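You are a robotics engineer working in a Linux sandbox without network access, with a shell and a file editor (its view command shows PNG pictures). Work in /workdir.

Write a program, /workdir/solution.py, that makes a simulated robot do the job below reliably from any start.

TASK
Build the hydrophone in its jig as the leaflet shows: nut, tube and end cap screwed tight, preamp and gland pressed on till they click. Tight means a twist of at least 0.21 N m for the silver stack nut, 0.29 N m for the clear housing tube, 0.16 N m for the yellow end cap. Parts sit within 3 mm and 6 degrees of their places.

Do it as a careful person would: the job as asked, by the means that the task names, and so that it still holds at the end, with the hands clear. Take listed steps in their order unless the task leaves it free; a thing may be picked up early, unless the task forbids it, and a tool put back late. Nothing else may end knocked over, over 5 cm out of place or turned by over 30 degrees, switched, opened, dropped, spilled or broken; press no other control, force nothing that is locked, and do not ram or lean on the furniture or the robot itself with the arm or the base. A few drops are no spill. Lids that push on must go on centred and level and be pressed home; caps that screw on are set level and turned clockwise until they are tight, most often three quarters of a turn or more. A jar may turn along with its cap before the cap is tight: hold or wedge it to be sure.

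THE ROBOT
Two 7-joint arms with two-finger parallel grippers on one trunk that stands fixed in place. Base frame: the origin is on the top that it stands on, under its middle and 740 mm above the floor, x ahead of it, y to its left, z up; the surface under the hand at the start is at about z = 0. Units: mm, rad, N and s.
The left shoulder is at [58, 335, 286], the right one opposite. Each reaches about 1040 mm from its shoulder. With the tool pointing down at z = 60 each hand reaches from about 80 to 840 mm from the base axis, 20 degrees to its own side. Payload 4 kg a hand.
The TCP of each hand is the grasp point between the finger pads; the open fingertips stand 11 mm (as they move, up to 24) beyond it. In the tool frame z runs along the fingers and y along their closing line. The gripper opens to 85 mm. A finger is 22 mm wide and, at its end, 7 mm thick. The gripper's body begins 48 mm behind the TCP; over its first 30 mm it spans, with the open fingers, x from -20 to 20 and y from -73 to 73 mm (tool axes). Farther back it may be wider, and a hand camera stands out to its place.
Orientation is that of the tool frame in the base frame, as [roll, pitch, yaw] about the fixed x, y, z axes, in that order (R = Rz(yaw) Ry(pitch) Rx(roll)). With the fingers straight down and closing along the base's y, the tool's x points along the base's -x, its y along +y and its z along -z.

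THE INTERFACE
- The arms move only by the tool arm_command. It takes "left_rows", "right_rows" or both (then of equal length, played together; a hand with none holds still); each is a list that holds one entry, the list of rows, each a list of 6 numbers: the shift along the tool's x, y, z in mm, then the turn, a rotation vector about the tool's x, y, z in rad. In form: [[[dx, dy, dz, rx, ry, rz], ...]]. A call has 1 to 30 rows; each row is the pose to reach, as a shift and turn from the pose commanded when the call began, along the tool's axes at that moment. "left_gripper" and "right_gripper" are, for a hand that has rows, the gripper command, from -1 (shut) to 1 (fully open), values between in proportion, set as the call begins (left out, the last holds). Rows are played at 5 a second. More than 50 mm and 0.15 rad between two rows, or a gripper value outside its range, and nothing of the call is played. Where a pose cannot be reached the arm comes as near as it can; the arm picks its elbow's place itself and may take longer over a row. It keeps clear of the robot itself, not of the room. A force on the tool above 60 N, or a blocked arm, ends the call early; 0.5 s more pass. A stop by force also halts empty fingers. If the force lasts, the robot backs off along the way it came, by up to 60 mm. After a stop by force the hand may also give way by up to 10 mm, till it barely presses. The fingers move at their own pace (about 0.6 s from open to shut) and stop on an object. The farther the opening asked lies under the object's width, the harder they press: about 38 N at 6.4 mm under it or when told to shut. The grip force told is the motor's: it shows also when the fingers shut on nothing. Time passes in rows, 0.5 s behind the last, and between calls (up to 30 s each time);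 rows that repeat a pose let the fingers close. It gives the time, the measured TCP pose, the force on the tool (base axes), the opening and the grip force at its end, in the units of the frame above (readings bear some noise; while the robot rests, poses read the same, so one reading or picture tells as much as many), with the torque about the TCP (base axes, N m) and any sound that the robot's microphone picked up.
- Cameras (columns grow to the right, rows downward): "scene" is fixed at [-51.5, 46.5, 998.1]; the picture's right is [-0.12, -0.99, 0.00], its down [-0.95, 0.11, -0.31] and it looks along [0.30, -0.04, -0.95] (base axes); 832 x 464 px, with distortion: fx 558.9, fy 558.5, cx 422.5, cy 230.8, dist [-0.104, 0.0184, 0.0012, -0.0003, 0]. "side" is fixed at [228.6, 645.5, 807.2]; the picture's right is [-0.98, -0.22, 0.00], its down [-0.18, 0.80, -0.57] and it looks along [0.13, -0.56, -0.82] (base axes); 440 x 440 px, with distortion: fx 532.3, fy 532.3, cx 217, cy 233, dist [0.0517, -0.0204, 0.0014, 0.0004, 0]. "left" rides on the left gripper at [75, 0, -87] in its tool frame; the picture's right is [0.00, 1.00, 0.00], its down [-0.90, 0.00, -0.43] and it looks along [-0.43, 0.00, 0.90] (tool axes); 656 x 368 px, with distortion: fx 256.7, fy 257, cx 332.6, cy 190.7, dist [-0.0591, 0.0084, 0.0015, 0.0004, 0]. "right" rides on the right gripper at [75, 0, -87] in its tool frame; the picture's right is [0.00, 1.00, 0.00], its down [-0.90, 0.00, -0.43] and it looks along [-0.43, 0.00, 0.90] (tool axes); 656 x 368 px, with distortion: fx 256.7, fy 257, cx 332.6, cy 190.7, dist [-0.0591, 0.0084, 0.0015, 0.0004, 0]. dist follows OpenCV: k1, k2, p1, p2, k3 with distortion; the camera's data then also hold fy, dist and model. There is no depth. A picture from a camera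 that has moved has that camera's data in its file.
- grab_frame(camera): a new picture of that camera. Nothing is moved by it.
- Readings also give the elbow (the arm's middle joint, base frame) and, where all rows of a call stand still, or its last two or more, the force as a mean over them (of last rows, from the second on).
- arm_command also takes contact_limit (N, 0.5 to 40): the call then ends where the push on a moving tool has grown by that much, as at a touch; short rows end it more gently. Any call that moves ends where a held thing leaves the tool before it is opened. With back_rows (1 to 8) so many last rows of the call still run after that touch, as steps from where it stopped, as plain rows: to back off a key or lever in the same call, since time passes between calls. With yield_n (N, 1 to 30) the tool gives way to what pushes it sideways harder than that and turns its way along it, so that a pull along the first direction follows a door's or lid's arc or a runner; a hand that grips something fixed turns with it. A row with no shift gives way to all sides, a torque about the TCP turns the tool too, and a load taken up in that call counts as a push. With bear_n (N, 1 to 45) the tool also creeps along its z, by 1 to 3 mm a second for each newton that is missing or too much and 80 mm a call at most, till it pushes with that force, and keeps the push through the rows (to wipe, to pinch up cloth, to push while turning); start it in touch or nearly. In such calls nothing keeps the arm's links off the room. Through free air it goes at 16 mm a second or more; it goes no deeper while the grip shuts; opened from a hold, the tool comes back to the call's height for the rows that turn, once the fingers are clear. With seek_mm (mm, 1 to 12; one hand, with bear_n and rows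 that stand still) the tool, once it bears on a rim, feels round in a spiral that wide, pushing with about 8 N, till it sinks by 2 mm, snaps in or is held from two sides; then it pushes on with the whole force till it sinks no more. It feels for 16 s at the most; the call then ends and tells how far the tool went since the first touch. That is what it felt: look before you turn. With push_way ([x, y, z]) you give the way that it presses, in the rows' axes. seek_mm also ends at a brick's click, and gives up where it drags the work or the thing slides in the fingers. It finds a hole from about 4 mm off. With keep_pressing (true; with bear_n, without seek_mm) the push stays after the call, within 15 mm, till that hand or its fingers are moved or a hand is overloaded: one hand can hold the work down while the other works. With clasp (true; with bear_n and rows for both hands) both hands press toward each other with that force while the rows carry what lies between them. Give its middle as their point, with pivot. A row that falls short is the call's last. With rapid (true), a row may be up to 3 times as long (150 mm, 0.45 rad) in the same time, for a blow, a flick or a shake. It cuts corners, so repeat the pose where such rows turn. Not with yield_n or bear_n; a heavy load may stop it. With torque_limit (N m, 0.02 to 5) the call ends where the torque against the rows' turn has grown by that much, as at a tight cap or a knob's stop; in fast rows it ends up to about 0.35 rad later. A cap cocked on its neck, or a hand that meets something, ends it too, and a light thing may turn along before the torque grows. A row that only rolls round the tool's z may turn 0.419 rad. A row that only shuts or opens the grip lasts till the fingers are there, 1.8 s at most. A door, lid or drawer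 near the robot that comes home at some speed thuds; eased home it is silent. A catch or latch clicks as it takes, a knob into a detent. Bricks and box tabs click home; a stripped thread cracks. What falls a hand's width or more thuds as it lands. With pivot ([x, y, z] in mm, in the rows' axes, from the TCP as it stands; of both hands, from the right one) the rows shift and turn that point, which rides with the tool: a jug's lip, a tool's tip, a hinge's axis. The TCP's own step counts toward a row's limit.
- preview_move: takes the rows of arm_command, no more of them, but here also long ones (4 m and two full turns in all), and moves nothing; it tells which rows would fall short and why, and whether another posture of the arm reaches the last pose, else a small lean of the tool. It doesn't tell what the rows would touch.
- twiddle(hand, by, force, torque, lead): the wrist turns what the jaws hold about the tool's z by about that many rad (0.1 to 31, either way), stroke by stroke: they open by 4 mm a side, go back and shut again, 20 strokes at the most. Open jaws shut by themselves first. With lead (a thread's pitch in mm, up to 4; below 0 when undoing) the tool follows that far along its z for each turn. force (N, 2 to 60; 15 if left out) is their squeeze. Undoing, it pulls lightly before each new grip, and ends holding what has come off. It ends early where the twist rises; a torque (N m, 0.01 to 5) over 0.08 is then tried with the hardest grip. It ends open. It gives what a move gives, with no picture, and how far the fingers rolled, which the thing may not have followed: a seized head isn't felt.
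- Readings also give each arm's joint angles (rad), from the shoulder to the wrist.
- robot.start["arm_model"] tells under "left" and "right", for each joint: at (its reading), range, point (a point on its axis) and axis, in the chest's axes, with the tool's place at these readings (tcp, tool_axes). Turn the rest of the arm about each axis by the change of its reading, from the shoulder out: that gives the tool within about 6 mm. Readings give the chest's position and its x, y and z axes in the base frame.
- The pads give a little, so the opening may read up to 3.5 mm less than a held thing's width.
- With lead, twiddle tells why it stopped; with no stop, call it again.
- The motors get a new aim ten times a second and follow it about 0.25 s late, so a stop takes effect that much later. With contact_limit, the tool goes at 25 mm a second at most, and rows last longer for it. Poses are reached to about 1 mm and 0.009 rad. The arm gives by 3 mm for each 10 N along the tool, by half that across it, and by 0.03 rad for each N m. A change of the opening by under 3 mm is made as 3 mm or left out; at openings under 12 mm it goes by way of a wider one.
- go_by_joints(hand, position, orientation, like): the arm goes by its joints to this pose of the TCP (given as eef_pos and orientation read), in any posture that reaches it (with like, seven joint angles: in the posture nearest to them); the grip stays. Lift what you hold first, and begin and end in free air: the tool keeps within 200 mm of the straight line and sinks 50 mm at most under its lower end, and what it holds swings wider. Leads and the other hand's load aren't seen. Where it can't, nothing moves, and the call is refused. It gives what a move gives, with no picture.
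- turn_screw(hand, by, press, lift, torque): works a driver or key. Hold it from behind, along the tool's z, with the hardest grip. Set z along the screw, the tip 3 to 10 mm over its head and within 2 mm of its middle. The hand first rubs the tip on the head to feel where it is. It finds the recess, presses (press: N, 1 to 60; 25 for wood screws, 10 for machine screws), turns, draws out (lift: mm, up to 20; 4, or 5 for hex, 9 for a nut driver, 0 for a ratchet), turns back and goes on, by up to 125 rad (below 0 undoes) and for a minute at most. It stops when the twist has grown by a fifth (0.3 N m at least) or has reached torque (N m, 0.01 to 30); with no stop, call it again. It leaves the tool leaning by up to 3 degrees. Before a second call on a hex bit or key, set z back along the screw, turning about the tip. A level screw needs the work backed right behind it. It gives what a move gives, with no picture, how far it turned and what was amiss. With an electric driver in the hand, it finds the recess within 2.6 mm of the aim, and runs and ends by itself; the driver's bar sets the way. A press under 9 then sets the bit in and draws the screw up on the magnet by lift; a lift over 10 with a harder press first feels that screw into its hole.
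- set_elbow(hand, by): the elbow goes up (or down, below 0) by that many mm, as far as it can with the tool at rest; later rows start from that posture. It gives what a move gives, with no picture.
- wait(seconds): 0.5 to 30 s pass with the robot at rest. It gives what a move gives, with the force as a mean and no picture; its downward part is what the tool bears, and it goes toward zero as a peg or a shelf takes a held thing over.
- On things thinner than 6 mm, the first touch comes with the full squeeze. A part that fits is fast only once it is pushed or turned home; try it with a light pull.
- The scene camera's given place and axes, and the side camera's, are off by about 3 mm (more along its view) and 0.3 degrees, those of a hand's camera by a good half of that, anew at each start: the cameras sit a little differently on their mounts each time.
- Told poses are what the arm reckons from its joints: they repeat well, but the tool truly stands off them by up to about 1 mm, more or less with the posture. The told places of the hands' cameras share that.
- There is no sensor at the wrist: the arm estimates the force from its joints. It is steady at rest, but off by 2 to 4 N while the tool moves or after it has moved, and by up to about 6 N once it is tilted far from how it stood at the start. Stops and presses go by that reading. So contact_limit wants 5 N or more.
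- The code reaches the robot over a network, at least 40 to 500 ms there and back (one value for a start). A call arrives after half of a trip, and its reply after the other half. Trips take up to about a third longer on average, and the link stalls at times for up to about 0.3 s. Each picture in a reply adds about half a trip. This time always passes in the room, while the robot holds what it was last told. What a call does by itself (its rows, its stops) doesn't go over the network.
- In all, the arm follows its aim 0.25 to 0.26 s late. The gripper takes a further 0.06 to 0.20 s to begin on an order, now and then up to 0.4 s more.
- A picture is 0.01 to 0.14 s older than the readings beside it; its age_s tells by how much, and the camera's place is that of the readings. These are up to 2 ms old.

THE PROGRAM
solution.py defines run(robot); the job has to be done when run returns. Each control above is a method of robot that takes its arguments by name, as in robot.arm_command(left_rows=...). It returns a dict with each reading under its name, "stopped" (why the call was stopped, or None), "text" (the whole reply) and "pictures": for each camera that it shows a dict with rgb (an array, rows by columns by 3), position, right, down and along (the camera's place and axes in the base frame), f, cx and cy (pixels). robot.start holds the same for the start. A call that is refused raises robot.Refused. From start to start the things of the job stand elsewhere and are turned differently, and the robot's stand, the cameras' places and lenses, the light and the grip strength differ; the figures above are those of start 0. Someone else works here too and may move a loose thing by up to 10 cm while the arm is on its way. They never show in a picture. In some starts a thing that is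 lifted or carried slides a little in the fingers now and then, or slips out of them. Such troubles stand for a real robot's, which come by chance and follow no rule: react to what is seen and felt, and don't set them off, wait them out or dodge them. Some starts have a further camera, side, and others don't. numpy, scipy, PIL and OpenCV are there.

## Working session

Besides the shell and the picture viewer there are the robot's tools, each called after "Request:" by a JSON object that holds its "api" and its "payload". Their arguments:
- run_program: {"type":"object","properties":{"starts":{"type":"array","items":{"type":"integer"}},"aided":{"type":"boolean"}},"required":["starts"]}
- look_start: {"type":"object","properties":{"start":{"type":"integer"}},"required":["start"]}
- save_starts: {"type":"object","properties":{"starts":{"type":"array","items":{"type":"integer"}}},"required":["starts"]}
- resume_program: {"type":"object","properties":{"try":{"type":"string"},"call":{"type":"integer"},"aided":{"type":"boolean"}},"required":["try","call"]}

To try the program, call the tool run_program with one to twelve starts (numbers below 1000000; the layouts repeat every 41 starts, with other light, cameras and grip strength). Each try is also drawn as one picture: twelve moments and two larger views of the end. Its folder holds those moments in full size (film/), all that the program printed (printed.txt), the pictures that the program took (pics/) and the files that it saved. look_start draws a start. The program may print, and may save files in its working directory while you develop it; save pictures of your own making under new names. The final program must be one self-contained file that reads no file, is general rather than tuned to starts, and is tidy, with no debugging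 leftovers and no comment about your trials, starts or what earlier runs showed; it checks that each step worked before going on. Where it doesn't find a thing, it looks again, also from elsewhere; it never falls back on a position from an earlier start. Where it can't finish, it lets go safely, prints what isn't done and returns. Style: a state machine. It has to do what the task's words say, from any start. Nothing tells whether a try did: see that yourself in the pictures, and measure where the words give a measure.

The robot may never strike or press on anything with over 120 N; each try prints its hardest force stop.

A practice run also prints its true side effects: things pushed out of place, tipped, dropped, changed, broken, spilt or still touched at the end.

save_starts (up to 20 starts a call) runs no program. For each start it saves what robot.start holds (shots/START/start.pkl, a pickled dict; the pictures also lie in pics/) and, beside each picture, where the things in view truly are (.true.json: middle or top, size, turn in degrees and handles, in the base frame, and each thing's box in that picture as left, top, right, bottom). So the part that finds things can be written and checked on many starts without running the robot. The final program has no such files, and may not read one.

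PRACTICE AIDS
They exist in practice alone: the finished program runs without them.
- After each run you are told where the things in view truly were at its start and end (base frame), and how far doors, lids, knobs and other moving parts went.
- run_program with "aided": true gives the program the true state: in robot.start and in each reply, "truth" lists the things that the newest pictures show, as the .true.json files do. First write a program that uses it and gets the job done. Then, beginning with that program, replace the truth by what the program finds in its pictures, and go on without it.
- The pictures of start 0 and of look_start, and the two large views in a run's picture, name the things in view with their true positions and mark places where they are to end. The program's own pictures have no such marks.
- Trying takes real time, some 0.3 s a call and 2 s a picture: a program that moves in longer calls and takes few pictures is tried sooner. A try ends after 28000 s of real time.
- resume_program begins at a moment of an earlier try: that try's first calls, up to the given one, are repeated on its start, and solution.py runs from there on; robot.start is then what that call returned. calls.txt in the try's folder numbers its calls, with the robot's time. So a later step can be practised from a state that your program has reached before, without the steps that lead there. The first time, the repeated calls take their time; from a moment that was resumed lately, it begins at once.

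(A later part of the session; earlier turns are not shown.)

```bash
cd /workdir && cat src/d_*.py src/e_*.py
```

```text
# ---------------------------------------------------------------- the kit and its leaflet

@dataclass(frozen=True)
class Band:
    """A slice of a round thing, between two heights and two radii; a cone loses `taper` on its way up."""
    paint: str
    low: float
    high: float
    inner: float
    outer: float
    taper: float = 0.0

    def corners(self):
        return [(self.inner, self.low), (self.outer, self.low), (self.outer - self.taper, self.high),
                (self.inner, self.high)]

    def lifted(self, rise):
        return replace(self, low=self.low + rise, high=self.high + rise)


@dataclass(frozen=True)
class Kind:
    """A round part. Heights count from its middle along its axis, which points up once it is fitted."""
    name: str
    bands: tuple                # what is seen of it; it is spotted by the first band's paint
    width: float                # what the pads close on
    hold: tuple                 # the heights that the pads cover when they come along the axis
    waist: tuple                # the same when they come from the side
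    slants: tuple = (0,)        # angles between fingers and axis with which it can be fitted
    wall: float = 0.0           # a soft ring is pinched by its wall, at this radius
    either_way: bool = False    # both ends are alike
    stands: bool = True

    @cached_property
    def radius(self):
        return max(band.outer for band in self.bands)

    @cached_property
    def half(self):
        return max(-band.low for band in self.bands)

    @property
    def opening(self):
        """How far the fingers open to take it or let it go."""
        return min(self.width + (8 if self.wall else 16), FULL_OPENING)


def ring(name, paint, inner, outer, half, **grip):
    return Kind(name, (Band(paint, -half, half, inner, outer),), either_way=True,
                **{"width": 2 * outer, "waist": (-half, half), **grip})


SEAL = ring("seal ring", "red", 23, 28.4, 2.5, width=5, hold=(-2.5, 2.5), slants=(38,), wall=26)
SLEEVE = ring("sleeve", "blue", 3.4, 6, 22.5, hold=(6.5, 22.5), waist=(0, 20))
PIEZO = ring("piezo ring", "cream", 6.5, 17, 4, hold=(-3.2, 4))
COPPER = ring("contact ring", "copper", 6.5, 19, 2.5, hold=(-3, 2.5))
WEIGHT = ring("tail weight", "brass", 3.5, 19, 7, hold=(-5, 7))
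NUT = ring("stack nut", "silver", 3.2, 13.9, 7, hold=(-4, 7))
PREAMP = Kind("preamp", (Band("green", -9, 7, 2, 17), Band("brass", 7, 9, 2, 5)), width=34, hold=(-6, 7), waist=(-9, 7))
TUBE = Kind("housing tube", (Band("black", -56, -42, 23.3, 27.7), Band("clear", -42, 46, 23.3, 26),
                             Band("black", 46, 56, 22.5, 24.4)), width=53, hold=(26, 56), waist=(6, 28))
CAP = Kind("end cap", (Band("yellow", 2, 10, 5.1, 28.9), Band("yellow", -10, 2, 25, 28.9)),
           width=58, hold=(-6, 10), waist=(-10, 10))
GLAND = Kind("cable gland", (Band("black", -10.5, 3.5, 0, 9), Band("black", 3.5, 19.5, 0, 6.5, 2.8),
                             Band("brass", -19.5, -10.5, 0, 5)),
             width=18.5, hold=(-8.5, 3.5), waist=(-8.5, 13.5), slants=(0, 90), stands=False)


@dataclass(frozen=True)
class Step:
    """One part of the build. Heights are those of the part's middle over the bench."""
    kind: Kind
    rest: float                 # how far down the hand can put it
    home: float                 # where it ends
    twist: float = 0.0          # the least twist that makes it tight (N m)
    pitch: float = 0.0
    push: float = 0.0           # the force that makes it click (N)


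STEPS = (Step(SEAL, 41, 22.5), Step(SLEEVE, 56.5, 56.5),
         *(Step(kind, z, z) for kind, z in zip((PIEZO, COPPER) * 4, np.arange(38, 78, 6.5))),
         Step(WEIGHT, 87.8, 87.8), Step(NUT, 108, 101.4, twist=0.21, pitch=1.0), Step(PREAMP, 128, 119.5, push=20),
         Step(TUBE, 84.4, 80, twist=0.29, pitch=1.5), Step(CAP, 140.6, 136, twist=0.16, pitch=1.5),
         Step(GLAND, 163, 156.8, push=22))


@dataclass(frozen=True, eq=False)
class Part:
    kind: Kind
    at: np.ndarray
    axis: np.ndarray

    @property
    def tilt(self):
        return angle_between(self.axis, UP)

    @cached_property
    def pose(self):
        return Pose(self.at, turn(across(self.axis) * self.tilt))

    @property
    def body(self):
        return Cylinder(self.at - self.kind.half * self.axis, self.at + self.kind.half * self.axis, self.kind.radius)

    def points(self):
        return self.body.points()

    def seen_from(self, tool):
        return Part(self.kind, tool.to_local(self.at), self.axis @ tool.axes)

    def carried_to(self, tool):
        return Part(self.kind, tool.to_world(self.at), tool.axes @ self.axis)


BOARD_TOP, PLATE_TOP, BOSS_TOP, ROD_TOP = 9.0, 20.0, 34.0, 123.0
JIG_HALF = 49.0
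BOARD_FROM, BOARD_TO = vec(-138, -300, -20), vec(162, 300, BOARD_TOP)
TABLE_FROM, TABLE_TO = vec(-385, -630), vec(330, 590)
PEDESTALS = ((5, 170), (5, 240), (-70, 170), (-70, 240), (5, -105), (-70, -105), (-70, -175))
CROSS, PIN, BUSH = vec(90, 120, 0), vec(0, 110, 0), vec(95, -215, 0)
HOLDER_TOP = 17.0
LEAFLET_WIDTH, LEAFLET_HEIGHT, LEAFLET_SLOPE = 420.0, 297.0, rad(27)
STANDS = (Cylinder.standing(0 * UP, 58, 60), *(Cylinder.standing(shoulder(side), 56, 340) for side in SIDES))
TRAVEL_HEIGHT = 82.0      # nothing that lies loose on the bench is as high as this


@dataclass
class Bench:
    """What is known of the work place."""
    mast_top: np.ndarray        # the end of the camera mast between the arms
    jig: np.ndarray = None      # the rod's axis, at the height of the bench
    leaflet: Pose = None        # the middle of its lower edge, with z up along the sheet
    loose: list = field(default_factory=list)
    done: int = 0               # how many steps of the build are done
    put_on: bool = False        # the part of the present step has been let go on the work

    @property
    def step(self):
        return STEPS[self.done]

    def box(self, low, high):
        return Box.between(self.jig + low, self.jig + high)

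    def floor(self, points, margin=0.0):
        """The height of the jig, the board or the bench under the points."""
        beside = (points - self.jig)[..., :2]
        on_board = np.maximum(BOARD_FROM[:2] - beside, beside - BOARD_TO[:2]).max(-1) <= margin
        return np.where(np.abs(beside).max(-1) <= JIG_HALF + margin, PLATE_TOP, BOARD_TOP * on_board)

    def laid(self, part):
        """The part as it comes to rest at its place: flat, tipped over the board's edge, or lying."""
        kind, way, rise = part.kind, unit(part.axis * vec(1, 1, 0)), abs(part.axis[2])
        if rise < 0.45:
            span = 0.85 * max(kind.half, kind.radius)
            back, front = self.floor(part.at + np.outer((-span, span), way))
            axis = unit(2 * span * way + UP * (front - back))
            return Part(kind, at_height(part.at, (back + front) / 2 + kind.radius), axis)
        on_holder = np.linalg.norm(vec(*PEDESTALS, CROSS[:2]) - (part.at - self.jig)[:2], axis=1).min() < kind.radius
        floor = HOLDER_TOP if on_holder else self.floor(part.at + kind.radius * way * np.sign(part.axis[2]))
        return replace(part, at=at_height(part.at, floor + kind.half * rise + kind.radius * math.sin(part.tilt)))

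    def on_holders(self):
        """The rings as they lie on the holders that the board has for them."""
        places = [(SEAL, *CROSS[:2])] + [(PIEZO if y > 0 else COPPER, x, y) for x, y in PEDESTALS]
        return [Part(kind, self.jig + vec(x, y, HOLDER_TOP + kind.half), UP) for kind, x, y in places]

    def built(self):
        newest = [Part(self.step.kind, self.jig + UP * self.step.rest, UP)] if self.put_on else []
        return [Part(step.kind, self.jig + UP * step.home, UP) for step in STEPS[:self.done]] + newest

    def work(self):
        """What stands in the jig."""
        foot = [Cylinder.standing(self.jig, 22, BOSS_TOP, PLATE_TOP), Cylinder.standing(self.jig, 3, ROD_TOP, BOSS_TOP)]
        return foot + [part.body for part in self.built()]

    def work_top(self):
        return max(body.head[2] for body in self.work())

    def holders(self):
        arms = [self.box(CROSS - half, CROSS + half + UP * HOLDER_TOP) for half in (vec(34, 3, 0), vec(3, 34, 0))]
        return arms + [self.box(vec(-JIG_HALF, -JIG_HALF, 0), vec(JIG_HALF, JIG_HALF, PLATE_TOP)),
                       Cylinder.standing(self.jig + PIN, 3, 22), Cylinder.standing(self.jig + BUSH, 14, 20),
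                       *(Cylinder.standing(self.jig + vec(x, y, 0), 10, 20) for x, y in PEDESTALS)]

    def room(self):
        """The leaflet behind the board, the walls with the window sill, and the robot's trunk."""
        sheet = vec(40, LEAFLET_WIDTH / 2, LEAFLET_HEIGHT / 2)
        return [Box(Pose(self.leaflet.to_world(sheet * vec(1, 0, 1)), self.leaflet.axes), sheet + 3),
                self.box(vec(405, -2000, -500), vec(900, 2000, 2000)),
                self.box(vec(345, -2000, 310), vec(900, 2000, 2000)),
                self.box(vec(-2000, -1200, -500), vec(900, -650, 2000)),
                Cylinder(vec(-20, 0, 100), self.mast_top, 28), Box.between((-70, -36, 0), (82, 36, 135)), *STANDS]

    def obstacles(self, but=None):
        """Everything but the floor."""
        return self.work() + self.holders() + self.room() + [part.body for part in self.loose if part is not but]

    def tall_things(self):
        return self.work() + [part.body for part in self.loose if part.points()[:, 2].max() > TRAVEL_HEIGHT - 20]

    def travel_obstacles(self):
        low_things = self.box(vec(-2000, -2000, -500), vec(2000, 2000, TRAVEL_HEIGHT - 20))
        return [low_things] + self.tall_things() + self.room()

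    def is_clear(self, points, obstacles, margin):
        return (points[:, 2] - self.floor(points)).min() > 0.5 and clearance(points, obstacles, margin) >= margin


# ---------------------------------------------------------------- where the hand goes

YAWS = np.array([turn(UP * rad(degrees)) for degrees in range(0, 360, 15)])
LEANS = (0, 12, -12, 24, -24, 35, -35, 45, -45)
FLOOR_GAP = 1.2           # the fingertips stay this far over what a part lies on
UPRIGHT, LYING = 0.0, math.pi / 2
STEEPEST_SET_DOWN = rad(92)


@dataclass
class Pinch:
    """A way to pinch a part: the line on it that the pads should cover, and the tool orientations for that."""
    part: Part
    line: np.ndarray
    axes: np.ndarray
    width: float
    opening: float
    wall: float = 0.0


@dataclass
class Grasp:
    side: str
    pose: Pose
    pinch: Pinch
    cost: float

    @cached_property
    def held(self):
        return self.pinch.part.seen_from(self.pose)

    @cached_property
    def hover(self):
        """The pose from which the hand comes in."""
        lowest = self.pose.to_world(hand_points(self.pinch.opening))[:, 2].min()
        way = self.pose.axes[:, 2]
        return self.pose.moved(way * max(TRAVEL_HEIGHT - lowest, 45) / way[2])


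def fits_directly(held):
    """Whether a part that is held like this can go straight onto the work."""
    slant = math.degrees(angle_between(held.axis, -UP))
    return abs(held.axis[1]) < 0.3 and any(abs(slant - allowed) < 1 for allowed in held.kind.slants)


def raised(pose, points, height):
    """The pose, lifted till none of its points is below that height."""
    return pose.moved(UP * max(height - pose.to_world(points)[:, 2].min(), 0))


def axes_closing_along(closing, ways, leans):
    """Tool orientations with the fingers along these ways, and with these leans from the steepest way."""
    steepest = unit(closing * closing[2] - UP)
    leaning = [turn(closing * rad(lean)) @ steepest for lean in leans]
    ways = ways + [way for way in leaning if all(way @ other < math.cos(rad(3)) for other in ways)]
    return [np.column_stack([np.cross(closing, way), closing, way]) for way in ways if way[2] < -0.64]


def pinches(part, cramped):
    """The ways to pinch a part; in a cramped place also those that grip it less well."""
    kind, flat = part.kind, abs(part.axis[2]) > math.cos(rad(40))
    gap = 7 if cramped else kind.opening - kind.width
    spins = range(0, 360, 15) if flat else [end + roll for end in (0, 180) for roll in (0, 15, -15, 28, -28)]
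    for turned in [part, replace(part, axis=-part.axis)][:1 + (kind.either_way and not flat)]:
        axes = []
        for spin in spins:
            closing = turn(turned.axis * rad(spin)) @ across(turned.axis)
            level = abs(closing[2]) < 0.03
            if level or flat or cramped:
                ways = [turn(closing * rad(slant)) @ -turned.axis for s in kind.slants for slant in {s, -s}]
                axes += axes_closing_along(closing, ways, LEANS if not kind.wall and (level or not flat) else ())
        span = kind.hold if flat and turned.axis[2] > 0 else kind.waist
        line = turned.at + np.linspace(*span, 16)[:, None] * turned.axis
        room = kind.half - span[1]
        for shift in (0, room, -room, -2 * room) if cramped and room > 5 else (0,):
            for wall in {kind.wall, -kind.wall} if axes else ():
                yield Pinch(turned, line + shift * turned.axis, np.array(axes), kind.width, kind.width + gap, wall)
    if cramped and abs(part.axis[2]) < 0.35 and 2 * kind.half + gap < FULL_OPENING:
        axes = np.array(axes_closing_along(part.axis, [], LEANS) + axes_closing_along(-part.axis, [], LEANS))
        for shift in (0, 6, -6):
            line = part.at + shift * across(part.axis) + np.linspace(-1, 2, 16)[:, None] * UP
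            yield Pinch(part, line, axes, 2 * kind.half, 2 * kind.half + gap)


def place_pads(bench, pinch):
    """For each orientation, the TCP that covers the pinch's line best, and the share that it covers."""
    tip, axes, middle = tip_reach(pinch.width), pinch.axes, pinch.line.mean(0)
    along = np.abs(axes[:, :, 2] @ (pinch.line[-1] - middle))
    crosswise = np.linalg.norm(np.cross(axes[:, :, 2], pinch.part.axis), axis=1)
    if pinch.wall:
        offsets, depth = -7.5 * np.sign(axes[:, 2, :1]), along + 2.5
    else:
        offsets = np.tile(vec(0, 2.5, -2.5, 5, -5, 7, -7), (len(axes), 1))
        depth = along + min(pinch.part.kind.radius, 9) * crosswise
    places = np.stack(np.broadcast_arrays(offsets, pinch.wall, tip - depth[:, None]), -1)
    at = middle - np.einsum("nij,nkj->nki", axes, places)
    edges = ((pinch.width / 2, tip), (pinch.width / 2 + 7, tip), (pinch.opening / 2 + 7, tip_reach(pinch.opening)))
    corners = np.array([[(x, side * y, z) for x in (PAD_HALF, -PAD_HALF) for y, z in edges] for side in (1, -1)])
    corners = at[:, :, None, None] + np.einsum("nij,fcj->nfci", axes, corners)[:, None]
    lack = (bench.floor(corners, 1).max(-1) + FLOOR_GAP - corners[..., 2].min(-1)).max(-1).clip(0)
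    upward = unit(UP - axes[:, :, 1] * axes[:, 2:, 1])
    at = at + (upward / upward[:, 2:])[:, None] * lack[..., None]
    local = np.einsum("nkpi,nij->nkpj", pinch.line - at[:, :, None], axes)
    covered = (np.abs(local[..., 0]) < PAD_HALF + 0.1) & (local[..., 2] < tip + 0.1 - 1.5 * crosswise[:, None, None])
    shares = covered.mean(-1) - np.abs(local[..., 0].mean(-1)) / 60
    return at[np.arange(len(at)), shares.argmax(1)], shares.max(1)


def find_grasps(bench, part, hands, cramped):
    """All grasps of the part that are in reach, best first; hands tells how each tool stands now."""
    grasps = []
    for pinch in pinches(part, cramped):
        at, cover = place_pads(bench, pinch)
        fingers = pinch.axes[:, :, 2]
        for side, now in hands.items():
            slack = np.min([posture(side, p, pinch.axes).slack for p in (at, at - 75 * fingers, at + 80 * UP)], 0)
            costs = (strain(slack) + 2 * (1 - cover) + np.arccos(np.minimum(-fingers[:, 2], 1)) ** 2
                     + 2 * np.abs(pinch.axes[:, 2, 1]) + np.linalg.norm(pinch.line.mean(0) - part.at) / 60
                     + max(-SIDES[side] * (part.at[1] - bench.jig[1]) - 40, 0) / 200
                     + 0.08 * np.linalg.norm(rotvec_of(now.axes.T @ pinch.axes), axis=1))
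            grasps += [Grasp(side, Pose(at[i], pinch.axes[i]), pinch, costs[i])
                       for i in np.flatnonzero((slack > 0) & (cover > 0.3))]
    return sorted(grasps, key=lambda grasp: grasp.cost)


def has_room(grasp, obstacles, gap):
    """Whether the open fingers keep that gap from the obstacles on their way in, and the housing some more."""
    fingers, housing = finger_points(grasp.pinch.opening), housing_points(grasp.pinch.opening)
    if grasp.pose.to_world(housing)[:, 2].min() < BOARD_TOP + 10:
        return False
    return all(clearance(p.to_world(fingers), obstacles, gap) >= gap
               and clearance(p.to_world(housing), obstacles, gap + 5) >= gap + 5
               for p in (grasp.pose.towards(grasp.hover, share) for share in (0, 1, 0.25, 0.5)))


def resting_axes(held, tilt):
    """Tool orientations, one for each yaw, that give the held part that tilt."""
    options = [shortest_turn(TOOL_DOWN @ held.axis, vec(sign * math.sin(tilt), 0, math.cos(tilt))) @ TOOL_DOWN
               for sign in (1, -1)]
    return YAWS @ min(options, key=lambda axes: axes[2, 2])


def holding(held, axes, at, axis):
    """The tool pose, turned least from those axes, that holds the part at that place with its axis that way."""
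    axes = shortest_turn(axes @ held.axis, axis) @ axes
    return Pose(at - axes @ held.at, axes)


def upright_poses(side, at, now):
    """Poses at that place with the fingers down, the easiest first."""
    axes = YAWS @ TOOL_DOWN
    costs = strain(posture(side, at, axes).slack) + 0.1 * np.linalg.norm(rotvec_of(now.axes.T @ axes), axis=1)
    return [Pose(at, axes[i]) for i in np.argsort(costs)]


def entry_height(bench, kind):
    """The height of a part's middle as it waits over the work."""
    return bench.work_top() + kind.half + 12


def fit_poses(bench, side, held, now):
    """Tool poses that hold the part over the work with a free way down, best first."""
    step = bench.step
    top = entry_height(bench, held.kind)
    points = hand_points(held.kind.opening)
    obstacles = bench.obstacles()
    options = []
    for axes in resting_axes(held, UPRIGHT):
        pose = Pose(bench.jig + UP * top - axes @ held.at, axes)
        slack = postures(side, [pose.moved(UP * 30), pose, pose.moved(UP * (step.home - top))]).slack.min()
        if slack > 0:
            options.append((strain(slack) + 0.1 * np.linalg.norm(rotvec_of(now.axes.T @ axes)), pose))
    for _, pose in sorted(options, key=lambda option: option[0]):
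        path = [pose.moved(UP * (z - top)).to_world(points) for z in (top, (top + step.rest) / 2, max(step.rest, 58))]
        if all(bench.is_clear(p, obstacles[len(bench.work()):], 8) for p in path):
            yield pose


def free_spots(bench, part):
    """Level places with room for the part, on the board or beside it."""
    x, y = np.meshgrid(np.arange(-190, 130, 30.0), np.arange(-440, 441, 30.0))
    spots = bench.jig + np.column_stack([x.ravel(), y.ravel(), np.zeros(x.size)])
    size = math.hypot(part.kind.radius, part.kind.half * (part.kind is not TUBE))
    spots[:, 2] = bench.floor(spots)
    room = np.min([o.distance(spots + UP * 6) for o in bench.obstacles(but=part)], 0) - size
    level = bench.floor(spots, size + 8) == spots[:, 2]
    inside = bench.box(BOARD_FROM + vec(size + 8, size + 8, 0), BOARD_TO - vec(size + 8, size + 8, 0))
    level &= (spots[:, 2] == 0) | (inside.distance(spots * vec(1, 1, 0)) <= 0)
    free = level & (room > 16) & (spots[:, 2] < PLATE_TOP)
    return spots[free], room[free]


def set_down_poses(bench, part, side, held, tilt):
    """Tool poses that set the held part down with that tilt, best first."""
    kind = held.kind
    spots, room = free_spots(bench, part)
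    axes = resting_axes(held, tilt)
    at = (spots + UP * (kind.radius if tilt else kind.half))[:, None] - axes @ held.at
    slack = np.minimum(posture(side, at, axes).slack, posture(side, at + UP * 90, axes).slack)
    from_above = np.max([posture(s, spots + UP * 40, tool_axes(math.pi)).slack for s in SIDES], 0)
    costs = strain(slack) + (strain(from_above) - np.minimum(room, 45) / 45
                             + np.linalg.norm(spots - bench.jig, axis=1) / 500)[:, None]
    costs[slack < 0.03] = math.inf
    obstacles, points = bench.obstacles(but=part), hand_points(kind.opening)
    for index in np.argsort(costs, axis=None)[:min(400, np.isfinite(costs).sum())]:
        pose = Pose(at.reshape(-1, 3)[index], axes[index % len(axes)])
        housing = pose.to_world(housing_points(FULL_OPENING))
        if housing[:, 2].min() < BOARD_TOP + 10:
            return
        tips = pose.to_world(finger_points(kind.width))
        pose = pose.moved(UP * np.clip((bench.floor(tips) + 0.6 - tips[:, 2]).max(), 0, 3))
        if bench.is_clear(np.vstack([pose.to_world(points), held.carried_to(pose).points() + UP]), obstacles, 10):
            yield pose


def plan_picks(bench, part, hands, arms, regrasps=2):
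    """Ways to take the part, best first: a grasp, and the tilt to set it down with if it can't go on directly."""
    obstacles = {side: bench.obstacles(but=part) + arms.get(side, []) for side in hands}
    tilts = [UPRIGHT] * (regrasps > 0 and part.kind.stands) + [LYING] * (regrasps > 1 and part.tilt > rad(45))
    for cramped in (False, True)[:1 + (regrasps > 1)]:
        grasps = find_grasps(bench, part, hands, cramped)
        for gap in (6, 2):
            for grasp in grasps:
                if (fits_directly(grasp.held) and has_room(grasp, obstacles[grasp.side], gap)
                        and any(fit_poses(bench, grasp.side, grasp.held, grasp.pose))):
                    yield grasp, None
        for tilt in tilts:
            leans = [angle_between(resting_axes(grasp.held, tilt)[0][:, 2], -UP) for grasp in grasps]
            ranked = sorted((g.cost + 0.7 * lean ** 2, i) for i, (g, lean) in enumerate(zip(grasps, leans))
                            if lean < STEEPEST_SET_DOWN)
            roomy = (grasps[i] for _, i in ranked if has_room(grasps[i], obstacles[grasps[i].side], 2))
            for grasp in islice(roomy, 10):
                if any(useful_set_downs(bench, part, grasp.side, grasp.held, tilt, hands)):
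                    yield grasp, tilt


def useful_set_downs(bench, part, side, held, tilt, hands):
    """The set-down poses from which the part can be taken again in a better way."""
    rest = replace(bench, loose=[other for other in bench.loose if other is not part])
    for pose in islice(set_down_poses(bench, part, side, held, tilt), 6):
        regrasps = int(tilt == LYING and part.kind.stands)
        if any(plan_picks(rest, held.carried_to(pose), hands, {}, regrasps)):
            yield pose


def view_poses(bench, side, target, liked_axes, slant, taken=()):
    """Tool poses from which the open hand's camera sees the target at that slant from above, best first.
    They keep away from the camera places that were taken before."""
    axes = np.concatenate([[liked_axes]] + [YAWS @ tool_axes(0, rad(lean)) for lean in (0, -20, 20, 38)])
    turning = np.linalg.norm(rotvec_of(liked_axes.T @ axes), axis=1)
    options = []
    for distance, (x, y) in product((165, 205, 260), ((-0.2, 0.36), (-0.2, -0.36), (-0.3, 0), (-0.85, 0))):
        sight = axes @ unit(vec(x, y, 1))
        at = target - axes @ CAMERA_IN_TOOL - distance * sight
        slack = posture(side, at, axes).slack
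        costs = strain(slack) / 2 + 3 * np.abs(np.arccos(-sight[:, 2]) - slant) + distance / 150 + 0.3 * turning
        for place in taken:
            costs += 2 * np.maximum(sight @ unit(target - place) - 0.8, 0) / 0.2
        options += [(costs[i], Pose(at[i], axes[i])) for i in np.flatnonzero(slack > 0)]
    obstacles = bench.travel_obstacles()
    screens = [body for body in bench.work() if body.distance(target) > 20]
    for _, pose in sorted(options, key=lambda option: option[0]):
        line = np.linspace(pose.to_world(CAMERA_IN_TOOL), target, 20)
        if clearance(pose.to_world(hand_envelope()), obstacles) > 12 and clearance(line, screens) > 5:
            yield pose


def survey_poses(bench, side):
    """Tool poses over the work, turned all round, in which the hand's camera sees most of the board."""
    for roll, height, shift in ((45, 150, 75), (45, 175, 0), (135, 175, 0), (225, 175, 0), (315, 175, 0), (225, 150, 75)):
        axes = tool_axes(bearing(bench.jig - shoulder(side)) - SIDES[side] * rad(roll))
        yield Pose(bench.jig + UP * (height + bench.work_top() - ROD_TOP) - shift * axes[:, 0], axes)
```

```bash
cd /workdir && cat src/f_*.py src/g_*.py
```

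```text
# ---------------------------------------------------------------- pictures, and shapes in them

@dataclass(frozen=True)
class Paint:
    """A range of colours. Hue (degrees) and depth are polar coordinates of (log R/G, log B/G)."""
    hue: tuple = (-360, 360)
    depth: tuple = (-1, 9)
    light: tuple = (-99, 999)
    glares: bool = False


PAINTS = {"board": Paint((-180, -140), (0.22, 0.6), (30, 999)),
          "red": Paint((-27, 12), (0.35, 9)),
          "blue": Paint((105, 172), (0.3, 9)),
          "green": Paint((-172, -115), (0.6, 9)),
          "yellow": Paint((-102, -72), (0.65, 9), glares=True),
          "brass": Paint((-118, -64), (0.55, 1.25), glares=True),
          "copper": Paint((-66, -28), (0.52, 9), glares=True),
          "cream": Paint((-150, -65), (0.06, 0.33), (55, 999), glares=True),
          "silver": Paint(depth=(-1, 0.17), light=(25, 999), glares=True),
          "paper": Paint(depth=(-1, 0.22), light=(60, 999), glares=True),
          "clear": Paint(depth=(-1, 0.28), light=(45, 999)),
          "black": Paint(depth=(-1, 0.38), light=(-99, 68))}
BOARD_COLOUR = vec(80, 120, 103)


def within(values, limits, softness):
    return np.clip(np.minimum(values - limits[0], limits[1] - values) / softness + 0.5, 0, 1)


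def is_green(colours):
    return (colours[..., 1] > 1.15 * colours[..., 0] + 2) & (colours[..., 1] > 0.97 * colours[..., 2])


def flat_grid(low, high, cell, z):
    return np.stack(np.meshgrid(*(np.arange(a, b, cell) for a, b in zip(low[:2], high[:2])), [z]), -1)[:, :, 0]


def joined(pairs):
    return [np.concatenate(column) for column in zip(*pairs)]


class Shape:
    """What a camera sees of a round thing, or of a flat one with corners, in the thing's own frame.
    The bands of `screens` belong to other things that may hide it."""
    CELL = 0.25

    def __init__(self, bands=(), corners=(), screens=()):
        self.bands = bands
        section = np.array([c for band in bands for c in band.corners()] + [(np.hypot(*c[:2]), c[2]) for c in corners])
        self.size = math.hypot(2 * section[:, 0].max(), np.ptp(section[:, 1]))
        self.spacing = math.sqrt(self.size) / 2.4
        joints = Counter((corner, band.paint) for band in bands for corner in band.corners())
        circles = [hoop(r, h, self.spacing) for r, h in {c for (c, _), count in joints.items() if count == 1} if r]
        self.creases = joined([(points, np.cross(UP, outward)) for points, outward in circles]
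                              + [stroke(a, b, self.spacing) for a, b in zip(corners, corners[1:] + corners[:1])])
        outlines = np.array([band.corners() for band in bands + screens]).reshape(-1, 4, 2)
        self.origin = outlines.min((0, 1), initial=0) - 1
        solid = np.zeros(((outlines.max((0, 1), initial=0) - self.origin) / self.CELL + 5).astype(int)[::-1], np.uint8)
        for outline in outlines:
            cv2.fillPoly(solid, [np.round((outline - self.origin) / self.CELL).astype(int)], 1)
        self.solid = cv2.erode(solid, np.ones((3, 3), np.uint8)).astype(bool)

    @cached_property
    def skin(self):
        """Points on the faces, with their normals and paints."""
        patches = []
        for band in self.bands:
            for share in (0.3, 0.7):
                for height, outer, normal in ((band.low, band.outer, -UP), (band.high, band.outer - band.taper, UP)):
                    points, outward = hoop(band.inner + share * (outer - band.inner), height, 2 * self.spacing)
                    patches.append((points, 0 * outward + normal, [band.paint] * len(points)))
                points, outward = hoop(band.outer - share * band.taper, band.low + share * (band.high - band.low),
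                                       2 * self.spacing * min(1, 12 / (band.high - band.low)))
                if band.paint != "silver":      # its flanks mirror what is round it
                    patches.append((points, outward, [band.paint] * len(points)))
        return joined(patches)

    def exposed(self, points, eye):
        """Which of the points the thing itself does not hide."""
        steps = np.r_[0.7, 1.5, np.arange(2.5, np.hypot(*self.solid.shape * vec(1, 2)) * self.CELL, 1.8)]
        probes = points[:, None] + unit(eye - points)[:, None] * steps[:, None]
        cells = (np.stack([np.hypot(probes[..., 0], probes[..., 1]), probes[..., 2]], -1) - self.origin) / self.CELL
        column, row = (np.clip(cells[..., i] + 0.5, 0, self.solid.shape[1 - i] - 1).astype(int) for i in (0, 1))
        return ~self.solid[row, column].any(1)

    def edges(self, eye):
        """Points on the creases and flanks that show from the eye, and the edge's direction at each."""
        lines = [self.creases]
        for band in self.bands:
            share = (eye[2] - band.low) / (band.high - band.low)
            cosine = (band.outer - share * band.taper) / max(np.hypot(*eye[:2]), 1e-3)
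            for side in (1, -1) if abs(cosine) < 1 else ():
                outward = heading(bearing(eye) + side * math.acos(cosine))
                lines.append(stroke(*(r * outward + UP * h for r, h in band.corners()[1:3]), self.spacing))
        points, directions = joined(lines)
        shown = self.exposed(points, eye) & (np.abs((unit(eye - points) * directions).sum(1)) < 0.93)
        return points[shown], directions[shown]

    def faces(self, eye):
        """Points on the faces that show from the eye, and their paints."""
        points, normals, paints = self.skin
        shown = (unit(eye - points) * normals).sum(1) > 0.35
        shown[shown] = self.exposed(points[shown], eye)
        return points[shown], paints[shown]


@cache
def shape_of(kind):
    return Shape(kind.bands)


class View:
    """A picture, with the pose of its camera and with the places where something hides the bench."""

    def __init__(self, picture, camera, white):
        self.camera = camera
        self.focal = vec(picture["f"], picture.get("fy", picture["f"]))
        self.middle = vec(picture["cx"], picture["cy"]) - 0.5
        self.lens = vec(*picture.get("dist", [0] * 5))
        self.rgb = cv2.GaussianBlur((picture["rgb"] * white).astype(np.float32), (0, 0), 0.5)
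        self.glare = picture["rgb"][..., 1] > 225
        self.clear = np.zeros(self.rgb.shape[:2], np.float32)
        self.clear[3:-3, 3:-3] = 1
        self.layers = {}

    def project(self, points):
        local = self.camera.to_local(points)
        flat = local[..., :2] / np.maximum(local[..., 2:], 1)
        square = (flat ** 2).sum(-1, keepdims=True)
        k1, k2, p1, p2, k3 = self.lens
        held = np.minimum(square, 2.6)
        skew = 2 * flat * (flat @ vec(p2, p1))[..., None] + square * vec(p2, p1)
        return (flat * (1 + held * (k1 + held * (k2 + held * k3))) + skew * (square < 2.6)) * self.focal + self.middle

    def ray(self, pixel):
        flat = cv2.undistortPoints((pixel - self.middle).reshape(1, 1, 2) / self.focal, np.eye(3), self.lens)
        return unit(self.camera.axes @ np.r_[flat.ravel(), 1])

    def point_at(self, pixel, z):
        """Where the pixel's ray comes to that height."""
        ray = self.ray(pixel)
        return self.camera.at + ray * (z - self.camera.at[2]) / min(ray[2], -1e-3)

    def scale(self, point):
        """Pixels to the millimetre at that point."""
        return self.focal[0] / max(self.camera.to_local(point)[2], 1)

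    @staticmethod
    def sample(layer, pixels):
        pixels = np.clip(pixels, -9, 9999).astype(np.float32)
        values = cv2.remap(layer, pixels.reshape(len(pixels), -1, 2), None, cv2.INTER_LINEAR)
        return values.reshape(pixels.shape[:-1] + layer.shape[2:])

    def shows(self, points):
        return self.sample(self.clear, self.project(points)) > 0.99

    def without(self, hulls):
        """The same picture, with what lies behind these convex sets of points marked as hidden."""
        view = copy(self)
        view.clear = self.clear.copy()
        for points in hulls:
            points = points[self.camera.to_local(points)[:, 2] > 5]
            if len(points):
                corners = np.clip(self.project(points), -5000, 5000).astype(np.int32)
                cv2.fillConvexPoly(view.clear, cv2.convexHull(corners), 0)
        return view

    def balance(self, board):
        """The gains that would give these points of the board its own colour."""
        colours = self.sample(self.rgb, self.project(board[self.shows(board)]))
        gains = BOARD_COLOUR / np.median(colours[is_green(colours)], 0)
        return gains / gains[1]

    def paint(self, name):
        """How well each pixel matches that paint, from 0 to 1."""
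        if "hue" not in self.layers:
            red, green, blue = cv2.split(np.log(self.rgb + 8))
            self.layers.update(hue=np.degrees(np.arctan2(blue - green, red - green)),
                               depth=np.hypot(red - green, blue - green), light=self.rgb.max(2))
        if name not in self.layers:
            paint, layers = PAINTS[name], self.layers
            likeness = (within(layers["hue"], paint.hue, 10) * within(layers["depth"], paint.depth, 0.12)
                        * within(layers["light"], paint.light, 30))
            layers[name] = np.maximum(likeness, self.glare * np.float32(0.6 * paint.glares))
        return self.layers[name]

    def grain(self, coarseness):
        """The edges at that coarseness, as complex numbers at twice the angle of their normals; 1 long if distinct."""
        if coarseness not in self.layers:
            soft = cv2.GaussianBlur(self.rgb, (0, 0), 0.6 * coarseness)
            gain = coarseness / 4 / (soft.mean(2, keepdims=True) + 30)
            gx, gy = (cv2.Sobel(soft, cv2.CV_32F, 1 - i, i) * gain for i in (0, 1))
            strength = cv2.dilate((gx ** 2 + gy ** 2).sum(2), np.ones((2 * coarseness + 1,) * 2, np.uint8))
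            self.layers[coarseness] = ((gx + 1j * gy) ** 2).sum(2).astype(np.complex64) / (strength + 0.008)
        return self.layers[coarseness]

    def outline(self, shape, pose):
        """The shape's edges in the picture: points in space, their pixels and their normals there."""
        points, directions = shape.edges(pose.to_local(self.camera.at))
        points = pose.to_world(points)
        pixels = self.project(points)
        along = unit(self.project(points + 0.2 * directions @ pose.axes.T) - pixels)
        return points, pixels, along[:, ::-1] * vec(1, -1)

    def edge_offsets(self, pixels, normals, reach):
        """How far along each normal the nearest edge lies, and how distinct that edge is."""
        ticks = np.arange(-reach - 1, reach + 1.1, 0.5)
        probes = pixels[:, None] + ticks[:, None] * normals[:, None]
        along = (normals[:, ::-1] * vec(1, -1))[:, None]
        colours = sum(self.sample(self.rgb, probes + side * along) for side in (-0.8, 0, 0.8)) / 3
        slopes = np.linalg.norm(colours[:, 2:] - colours[:, :-2], axis=2)
        before, peak, after = slopes[:, :-2], slopes[:, 1:-1], slopes[:, 2:]
        merits = np.sqrt(peak) * ((peak >= before) & (peak > after)) * np.exp(-(ticks[2:-2] / reach) ** 2)
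        best = (np.arange(len(pixels)), merits.argmax(1))
        nudge = 0.25 * (after - before)[best] / np.maximum((2 * peak - before - after)[best], 1e-3)
        contrast = peak[best] / (colours.mean((1, 2)) + 30)
        return ticks[2:-2][best[1]] + nudge, np.clip(contrast / 0.08 - 0.25, 0, 1) * (merits[best] > 0)


def match(view, shape, pose, reach=0, coarseness=1):
    """Slides the shape over the picture; gives its best score and the pixel where its middle then lies."""
    ticks = np.arange(-round(reach / coarseness), round(reach / coarseness) + 1) * coarseness
    height, width = view.clear.shape

    def share(layer, pixels, weights, doubt):
        columns, rows = (np.clip(np.round(pixels[:, i]).astype(int) + ticks[:, None], 0, size - 1)
                         for i, size in enumerate((width, height)))
        cells = rows[:, None] * width + columns
        clear = view.clear.take(cells)
        total = ((layer.take(cells) * clear) @ weights.astype(layer.dtype)).real.clip(0)
        return (total + doubt / 2) / (np.maximum(clear.sum(2), 0.75 * len(pixels)) + doubt)

    _, pixels, normals = view.outline(shape, pose)
    scores = share(view.grain(coarseness), pixels, (normals @ [1, -1j]) ** 2, 0)
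    if shape.bands:
        points, paints = shape.faces(pose.to_local(view.camera.at))
        for paint in set(paints):
            chosen = paints == paint
            pixels = view.project(pose.to_world(points[chosen]))
            scores *= share(view.paint(paint), pixels, np.ones(len(pixels)), 1) ** math.sqrt(chosen.mean())
    row, column = np.unravel_index(scores.argmax(), scores.shape)
    return scores[row, column], view.project(pose.at) + ticks[[column, row]]


def fit(views, shape, pose, spread, expected=None, frame=np.eye(3), reaches=(3, 2, 1.5, 1.5)):
    """Draws the shape onto the edges in the pictures. It is expected near a pose, within the spread:
    three shifts and three turns along the frame's axes."""
    expected = expected or pose
    for reach in reaches:
        slopes, offsets, weights = [np.zeros((0, 6))], [[]], [[]]
        for view in views:
            points, pixels, normals = view.outline(shape, pose)
            offset, distinct = view.edge_offsets(pixels, normals, reach)
            moves = np.concatenate([frame.T[:, None] + 0 * points, np.cross(frame.T[:, None], points - pose.at) / 50])
            slopes.append(((view.project(points + moves) - pixels) * normals).sum(2).T * vec(1, 1, 1, 50, 50, 50))
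            offsets.append(offset)
            weights.append(distinct * view.shows(points) * 80 / len(points))
        slopes, offsets, weights = (np.concatenate(column) for column in (slopes, offsets, weights))
        drift = np.r_[(pose.at - expected.at) @ frame, rotvec_of(pose.axes @ expected.axes.T) @ frame]
        step = np.zeros(6)
        for tolerance in (reach / 2, reach / 3, reach / 4):
            trusted = slopes.T * weights / (1 + ((offsets - slopes @ step) / tolerance) ** 2) ** 2
            step = np.linalg.solve(trusted @ slopes + np.diag(spread ** -2), trusted @ offsets - drift / spread ** 2)
        pose = Pose(pose.at + frame @ step[:3], turn(frame @ step[3:]) @ pose.axes)
    return pose


# ---------------------------------------------------------------- finding things

FOOT = (Band("silver", PLATE_TOP, BOSS_TOP, 0, 22), Band("silver", BOSS_TOP, ROD_TOP, 0, 3))
PLATE = tuple(vec(36 * x, 36 * y, PLATE_TOP) for x, y in ((1, 1), (-1, 1), (-1, -1), (1, -1)))
LEVEL = vec(1e-4, 1e-4, 1e-4)


def work_bands(done):
    """The foot with the parts that are on it after so many steps."""
    return FOOT + tuple(band.lifted(step.home) for step in STEPS[:done] for band in step.kind.bands)


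@cache
def work_shape(done):
    return Shape(work_bands(done), PLATE)


def corrected(camera, mount):
    """The camera's true pose, from the told one and the error of its mount (a shift and a turn)."""
    return Pose(camera.to_world(mount[:3]), camera.axes @ turn(mount[3:]))


def landmarks():
    """The foot and the rings on their holders: each one's shape, place beside the rod, and the height of its top."""
    marks = [(work_shape(0), 0 * UP, PLATE_TOP)]
    for x, y in PEDESTALS:
        kind = PIEZO if y > 0 else COPPER
        marks.append((shape_of(kind), vec(x, y, HOLDER_TOP + kind.half), kind.half))
    return marks


def find_board(view):
    """The place of the rod, from the green board round it; None if the picture does not show the board."""
    cell = 4
    grid = flat_grid((0, -700), (760, 700), cell, BOARD_TOP)
    pixels = view.project(grid)
    green = (2 * is_green(view.sample(view.rgb, pixels)) - 1) * view.sample(view.clear, pixels)
    size = tuple(int(length / cell) | 1 for length in (BOARD_TO - BOARD_FROM)[:2])
    _, share, _, (column, row) = cv2.minMaxLoc(cv2.blur(green.astype(np.float32), size, borderType=cv2.BORDER_CONSTANT))
    return at_height(grid[row, column] - (BOARD_FROM + BOARD_TO) / 2, 0) if share > 0.4 else None


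def find_leaflet(view, jig):
    """The pose of the leaflet that leans behind the board; None if the picture does not show it."""
    def rim(inset):
        corners = [vec(0, y * (LEAFLET_WIDTH / 2 - inset), z) for y, z in ((1, 150), (1, inset), (-1, inset), (-1, 150))]
        return np.vstack([stroke(a, b, 15)[0] for a, b in zip(corners, corners[1:])])

    def paper(points):
        pixels = view.project(places[:, None, None] + points @ turns.transpose(0, 2, 1))
        return ((view.sample(view.paint("paper"), pixels) - 0.5) * view.sample(view.clear, pixels)).mean(2)

    places = jig + flat_grid((BOARD_TO[0], -60), (BOARD_TO[0] + 50, 60), 2.5, 0).reshape(-1, 3)
    turns = np.array([turn(UP * rad(yaw)) @ turn(vec(0, LEAFLET_SLOPE, 0)) for yaw in range(-4, 5)])
    scores = sum(paper(rim(inset)) - paper(rim(-inset)) for inset in (3, 7)) / 2
    place, way = np.unravel_index(scores.argmax(), scores.shape)
    return Pose(places[place], turns[way]) if scores.max() > 0.25 else None


def calibrate(views, jig, leeway):
    """Finds the error of a camera's mount, and the place of the rod within the leeway, from views of the board."""
    marks, told = landmarks(), [view.camera for view in views]
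    unknowns = np.r_[np.zeros(6), jig[:2], np.zeros(2 * len(marks) - 2)]
    spread = np.r_[3, 3, 4, [0.008] * 3, leeway, leeway, [0.3] * (2 * len(marks) - 2)]
    start = unknowns.copy()

    def settle(values):
        for view, camera in zip(views, told):
            view.camera = corrected(camera, values[:6])
        shifts = values[6:8] + np.r_[0, 0, values[8:]].reshape(-1, 2)
        return [place + np.r_[shift, 0] for (_, place, _), shift in zip(marks, shifts)]

    def misses(values):
        places = settle(values)
        errors = [view.project(places[i] + UP * marks[i][2]) - pixel for view, i, pixel in sightings]
        return np.r_[np.ravel(errors) / 0.25, (values - start) / spread]

    for reach in (24, 2):
        sightings = []
        for (i, place), view in product(enumerate(settle(unknowns)), views):
            shape, _, top = marks[i]
            pose = Pose(place, np.eye(3))
            if view.shows(view.outline(shape, pose)[0]).mean() > 0.9:
                score, pixel = match(view, shape, pose, reach, 1 + (reach > 5))
                pose = Pose(view.point_at(pixel, place[2]), pose.axes)
                pose = fit([view], shape, pose, np.r_[3, 3, 1e-3, LEVEL])
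                if score > 0.25:
                    sightings.append((view, i, view.project(pose.at + UP * top)))
        if len(sightings) < 2 * len(views):
            raise Trouble("too little of the board is seen to check the camera")
        unknowns = least_squares(misses, unknowns, loss="soft_l1", x_scale=spread).x
    settle(unknowns)
    return unknowns[:6], at_height(unknowns[6:8], 0)


def attitudes(kind):
    """The directions that a loose part's axis may have, the likeliest first."""
    lying = [heading(rad(azimuth)) for azimuth in range(0, 180 if kind.either_way else 360, 12)]
    if kind.half > kind.radius:
        return [UP] + lying + ([] if kind.either_way else [-UP])
    standing = [UP] + [unit(UP + 0.4 * heading(rad(azimuth))) for azimuth in range(0, 360, 45)]
    return standing + lying[::2] + ([] if kind.either_way else [-UP])


def seen_at(view, part, pixel):
    """The part at its own height, shifted till its middle is seen at that pixel."""
    return replace(part, at=view.point_at(pixel, part.at[2]))


def coarseness(view, part):
    return int(np.clip(round(shape_of(part.kind).size * view.scale(part.at) / 32), 1, 6))


def likelihood(part):
    """How likely a loose part is to lie like this."""
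    tilt = min(part.tilt, math.pi - part.tilt) if part.kind.either_way else part.tilt
    if tilt < rad(1) or part.kind.half > part.kind.radius:
        return 1.0
    return 0.85 if tilt < rad(45) else 0.65


def ways_to_rest(bench, view, part):
    """The part as it may rest where the view shows it; near the board's edge there are several ways."""
    pixel, ways = view.project(part.at), {}
    for height, shift in product((0, BOARD_TOP), (0 * UP, vec(4, 4, 0), vec(-4, -4, 0), vec(4, -4, 0), vec(-4, 4, 0))):
        depth = part.kind.half if abs(part.axis[2]) > 0.45 else part.kind.radius
        laid = bench.laid(replace(part, at=view.point_at(pixel, height + depth) + shift))
        ways[round(laid.at[2]), round(laid.axis[2], 1)] = laid
    return [seen_at(view, way, pixel) for way in ways.values()]


def refine(bench, views, part):
    """Fits a loose part to the pictures, of which the last shows it where it is given.
    Returns how well it matches them, and the part."""
    shape, rough = shape_of(part.kind), coarseness(views[-1], part)

    def fitted(guess, leeway, tilt):
        pose = fit(views, shape, guess.pose, vec(6, 6, leeway, tilt, tilt, tilt),
                   reaches=(2 * rough + 1, rough + 2, 3, 2, 2, 1.5))
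        return Part(part.kind, pose.at, pose.axes[:, 2])

    options = [fitted(way, 1.5, 0.1) for way in ways_to_rest(bench, views[-1], part)]
    if abs(options[0].axis[2]) > math.cos(rad(25)):
        flat = replace(options[0], axis=UP * np.sign(part.axis[2]))
        options = [option for option in options if angle_between(option.axis, flat.axis) > rad(7)]
        options += [replace(fitted(way, 0.5, 1e-4), axis=flat.axis) for way in ways_to_rest(bench, views[-1], flat)]
    scores = [np.mean([match(view, shape, p.pose)[0] for view in views]) * likelihood(p) for p in options]
    return max(scores), options[np.argmax(scores)]


def seeds(bench, view, kind, around, radius):
    """Pixels worth a closer look: patches of the part's paint or, for a grey part, the dark spot of its hole."""
    cell, paint = 2.0, kind.bands[0].paint
    low = np.maximum(around[:2] - radius, bench.jig[:2] + TABLE_FROM)
    high = np.minimum(around[:2] + radius, bench.jig[:2] + TABLE_TO)
    if (high - low).min() < 2 * cell:
        return
    grid = flat_grid(low, high, cell, PLATE_TOP)
    pixels = view.project(grid)
    free = view.sample(view.clear, pixels) * ((bench.floor(grid, 1) < PLATE_TOP) | (paint not in ("black", "silver")))
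    likeness = view.sample(view.paint(paint), pixels)

    def mean_within(reach, layer):
        disc = cv2.getStructuringElement(cv2.MORPH_ELLIPSE, (2 * round(reach / cell) + 1,) * 2)
        return cv2.filter2D(layer, -1, disc / disc.sum())

    heat = mean_within(kind.radius + 2, likeness * free)
    if paint == "silver":
        light = np.log(view.sample(view.layers["light"], pixels) + 10)
        heat *= cv2.GaussianBlur(cv2.morphologyEx(light, cv2.MORPH_BLACKHAT, np.ones((7, 7), np.uint8)), (0, 0), 1) * 2
    else:
        heat = cv2.GaussianBlur(heat - mean_within(2 * kind.radius + 14, likeness), (0, 0), 1.5)
    for _ in range(6):
        _, peak, _, (column, row) = cv2.minMaxLoc(heat)
        if peak < 0.11:
            return
        yield grid[row, column]
        cv2.circle(heat, (column, row), int(max(1.6 * kind.radius, 20) / cell), 0, -1)


def spot(bench, view, kind, around, radius):
    """What looks like that kind of part within the radius round a place, each with its score."""
    shape, anchor = shape_of(kind), (kind.bands[0].low + kind.bands[0].high) / 2
    found = []
    for seed in seeds(bench, view, kind, around, radius):
        guesses = []
        for axis in attitudes(kind):
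            guess = bench.laid(Part(kind, seed - anchor * axis, axis))
            guess = seen_at(view, guess, view.project(seed - anchor * axis))
            reach = (0.5 * kind.radius + 4) * view.scale(seed)
            score, pixel = match(view, shape, guess.pose, reach, coarseness(view, guess))
            guesses.append((score * likelihood(guess), len(guesses), seen_at(view, guess, pixel)))
            if score > 0.6:
                break
        best = [refine(bench, [view], guess) for score, _, guess in sorted(guesses)[-3:] if score > 0.12]
        found += sorted(best, key=lambda sighting: sighting[0])[-1:]
    return found
```

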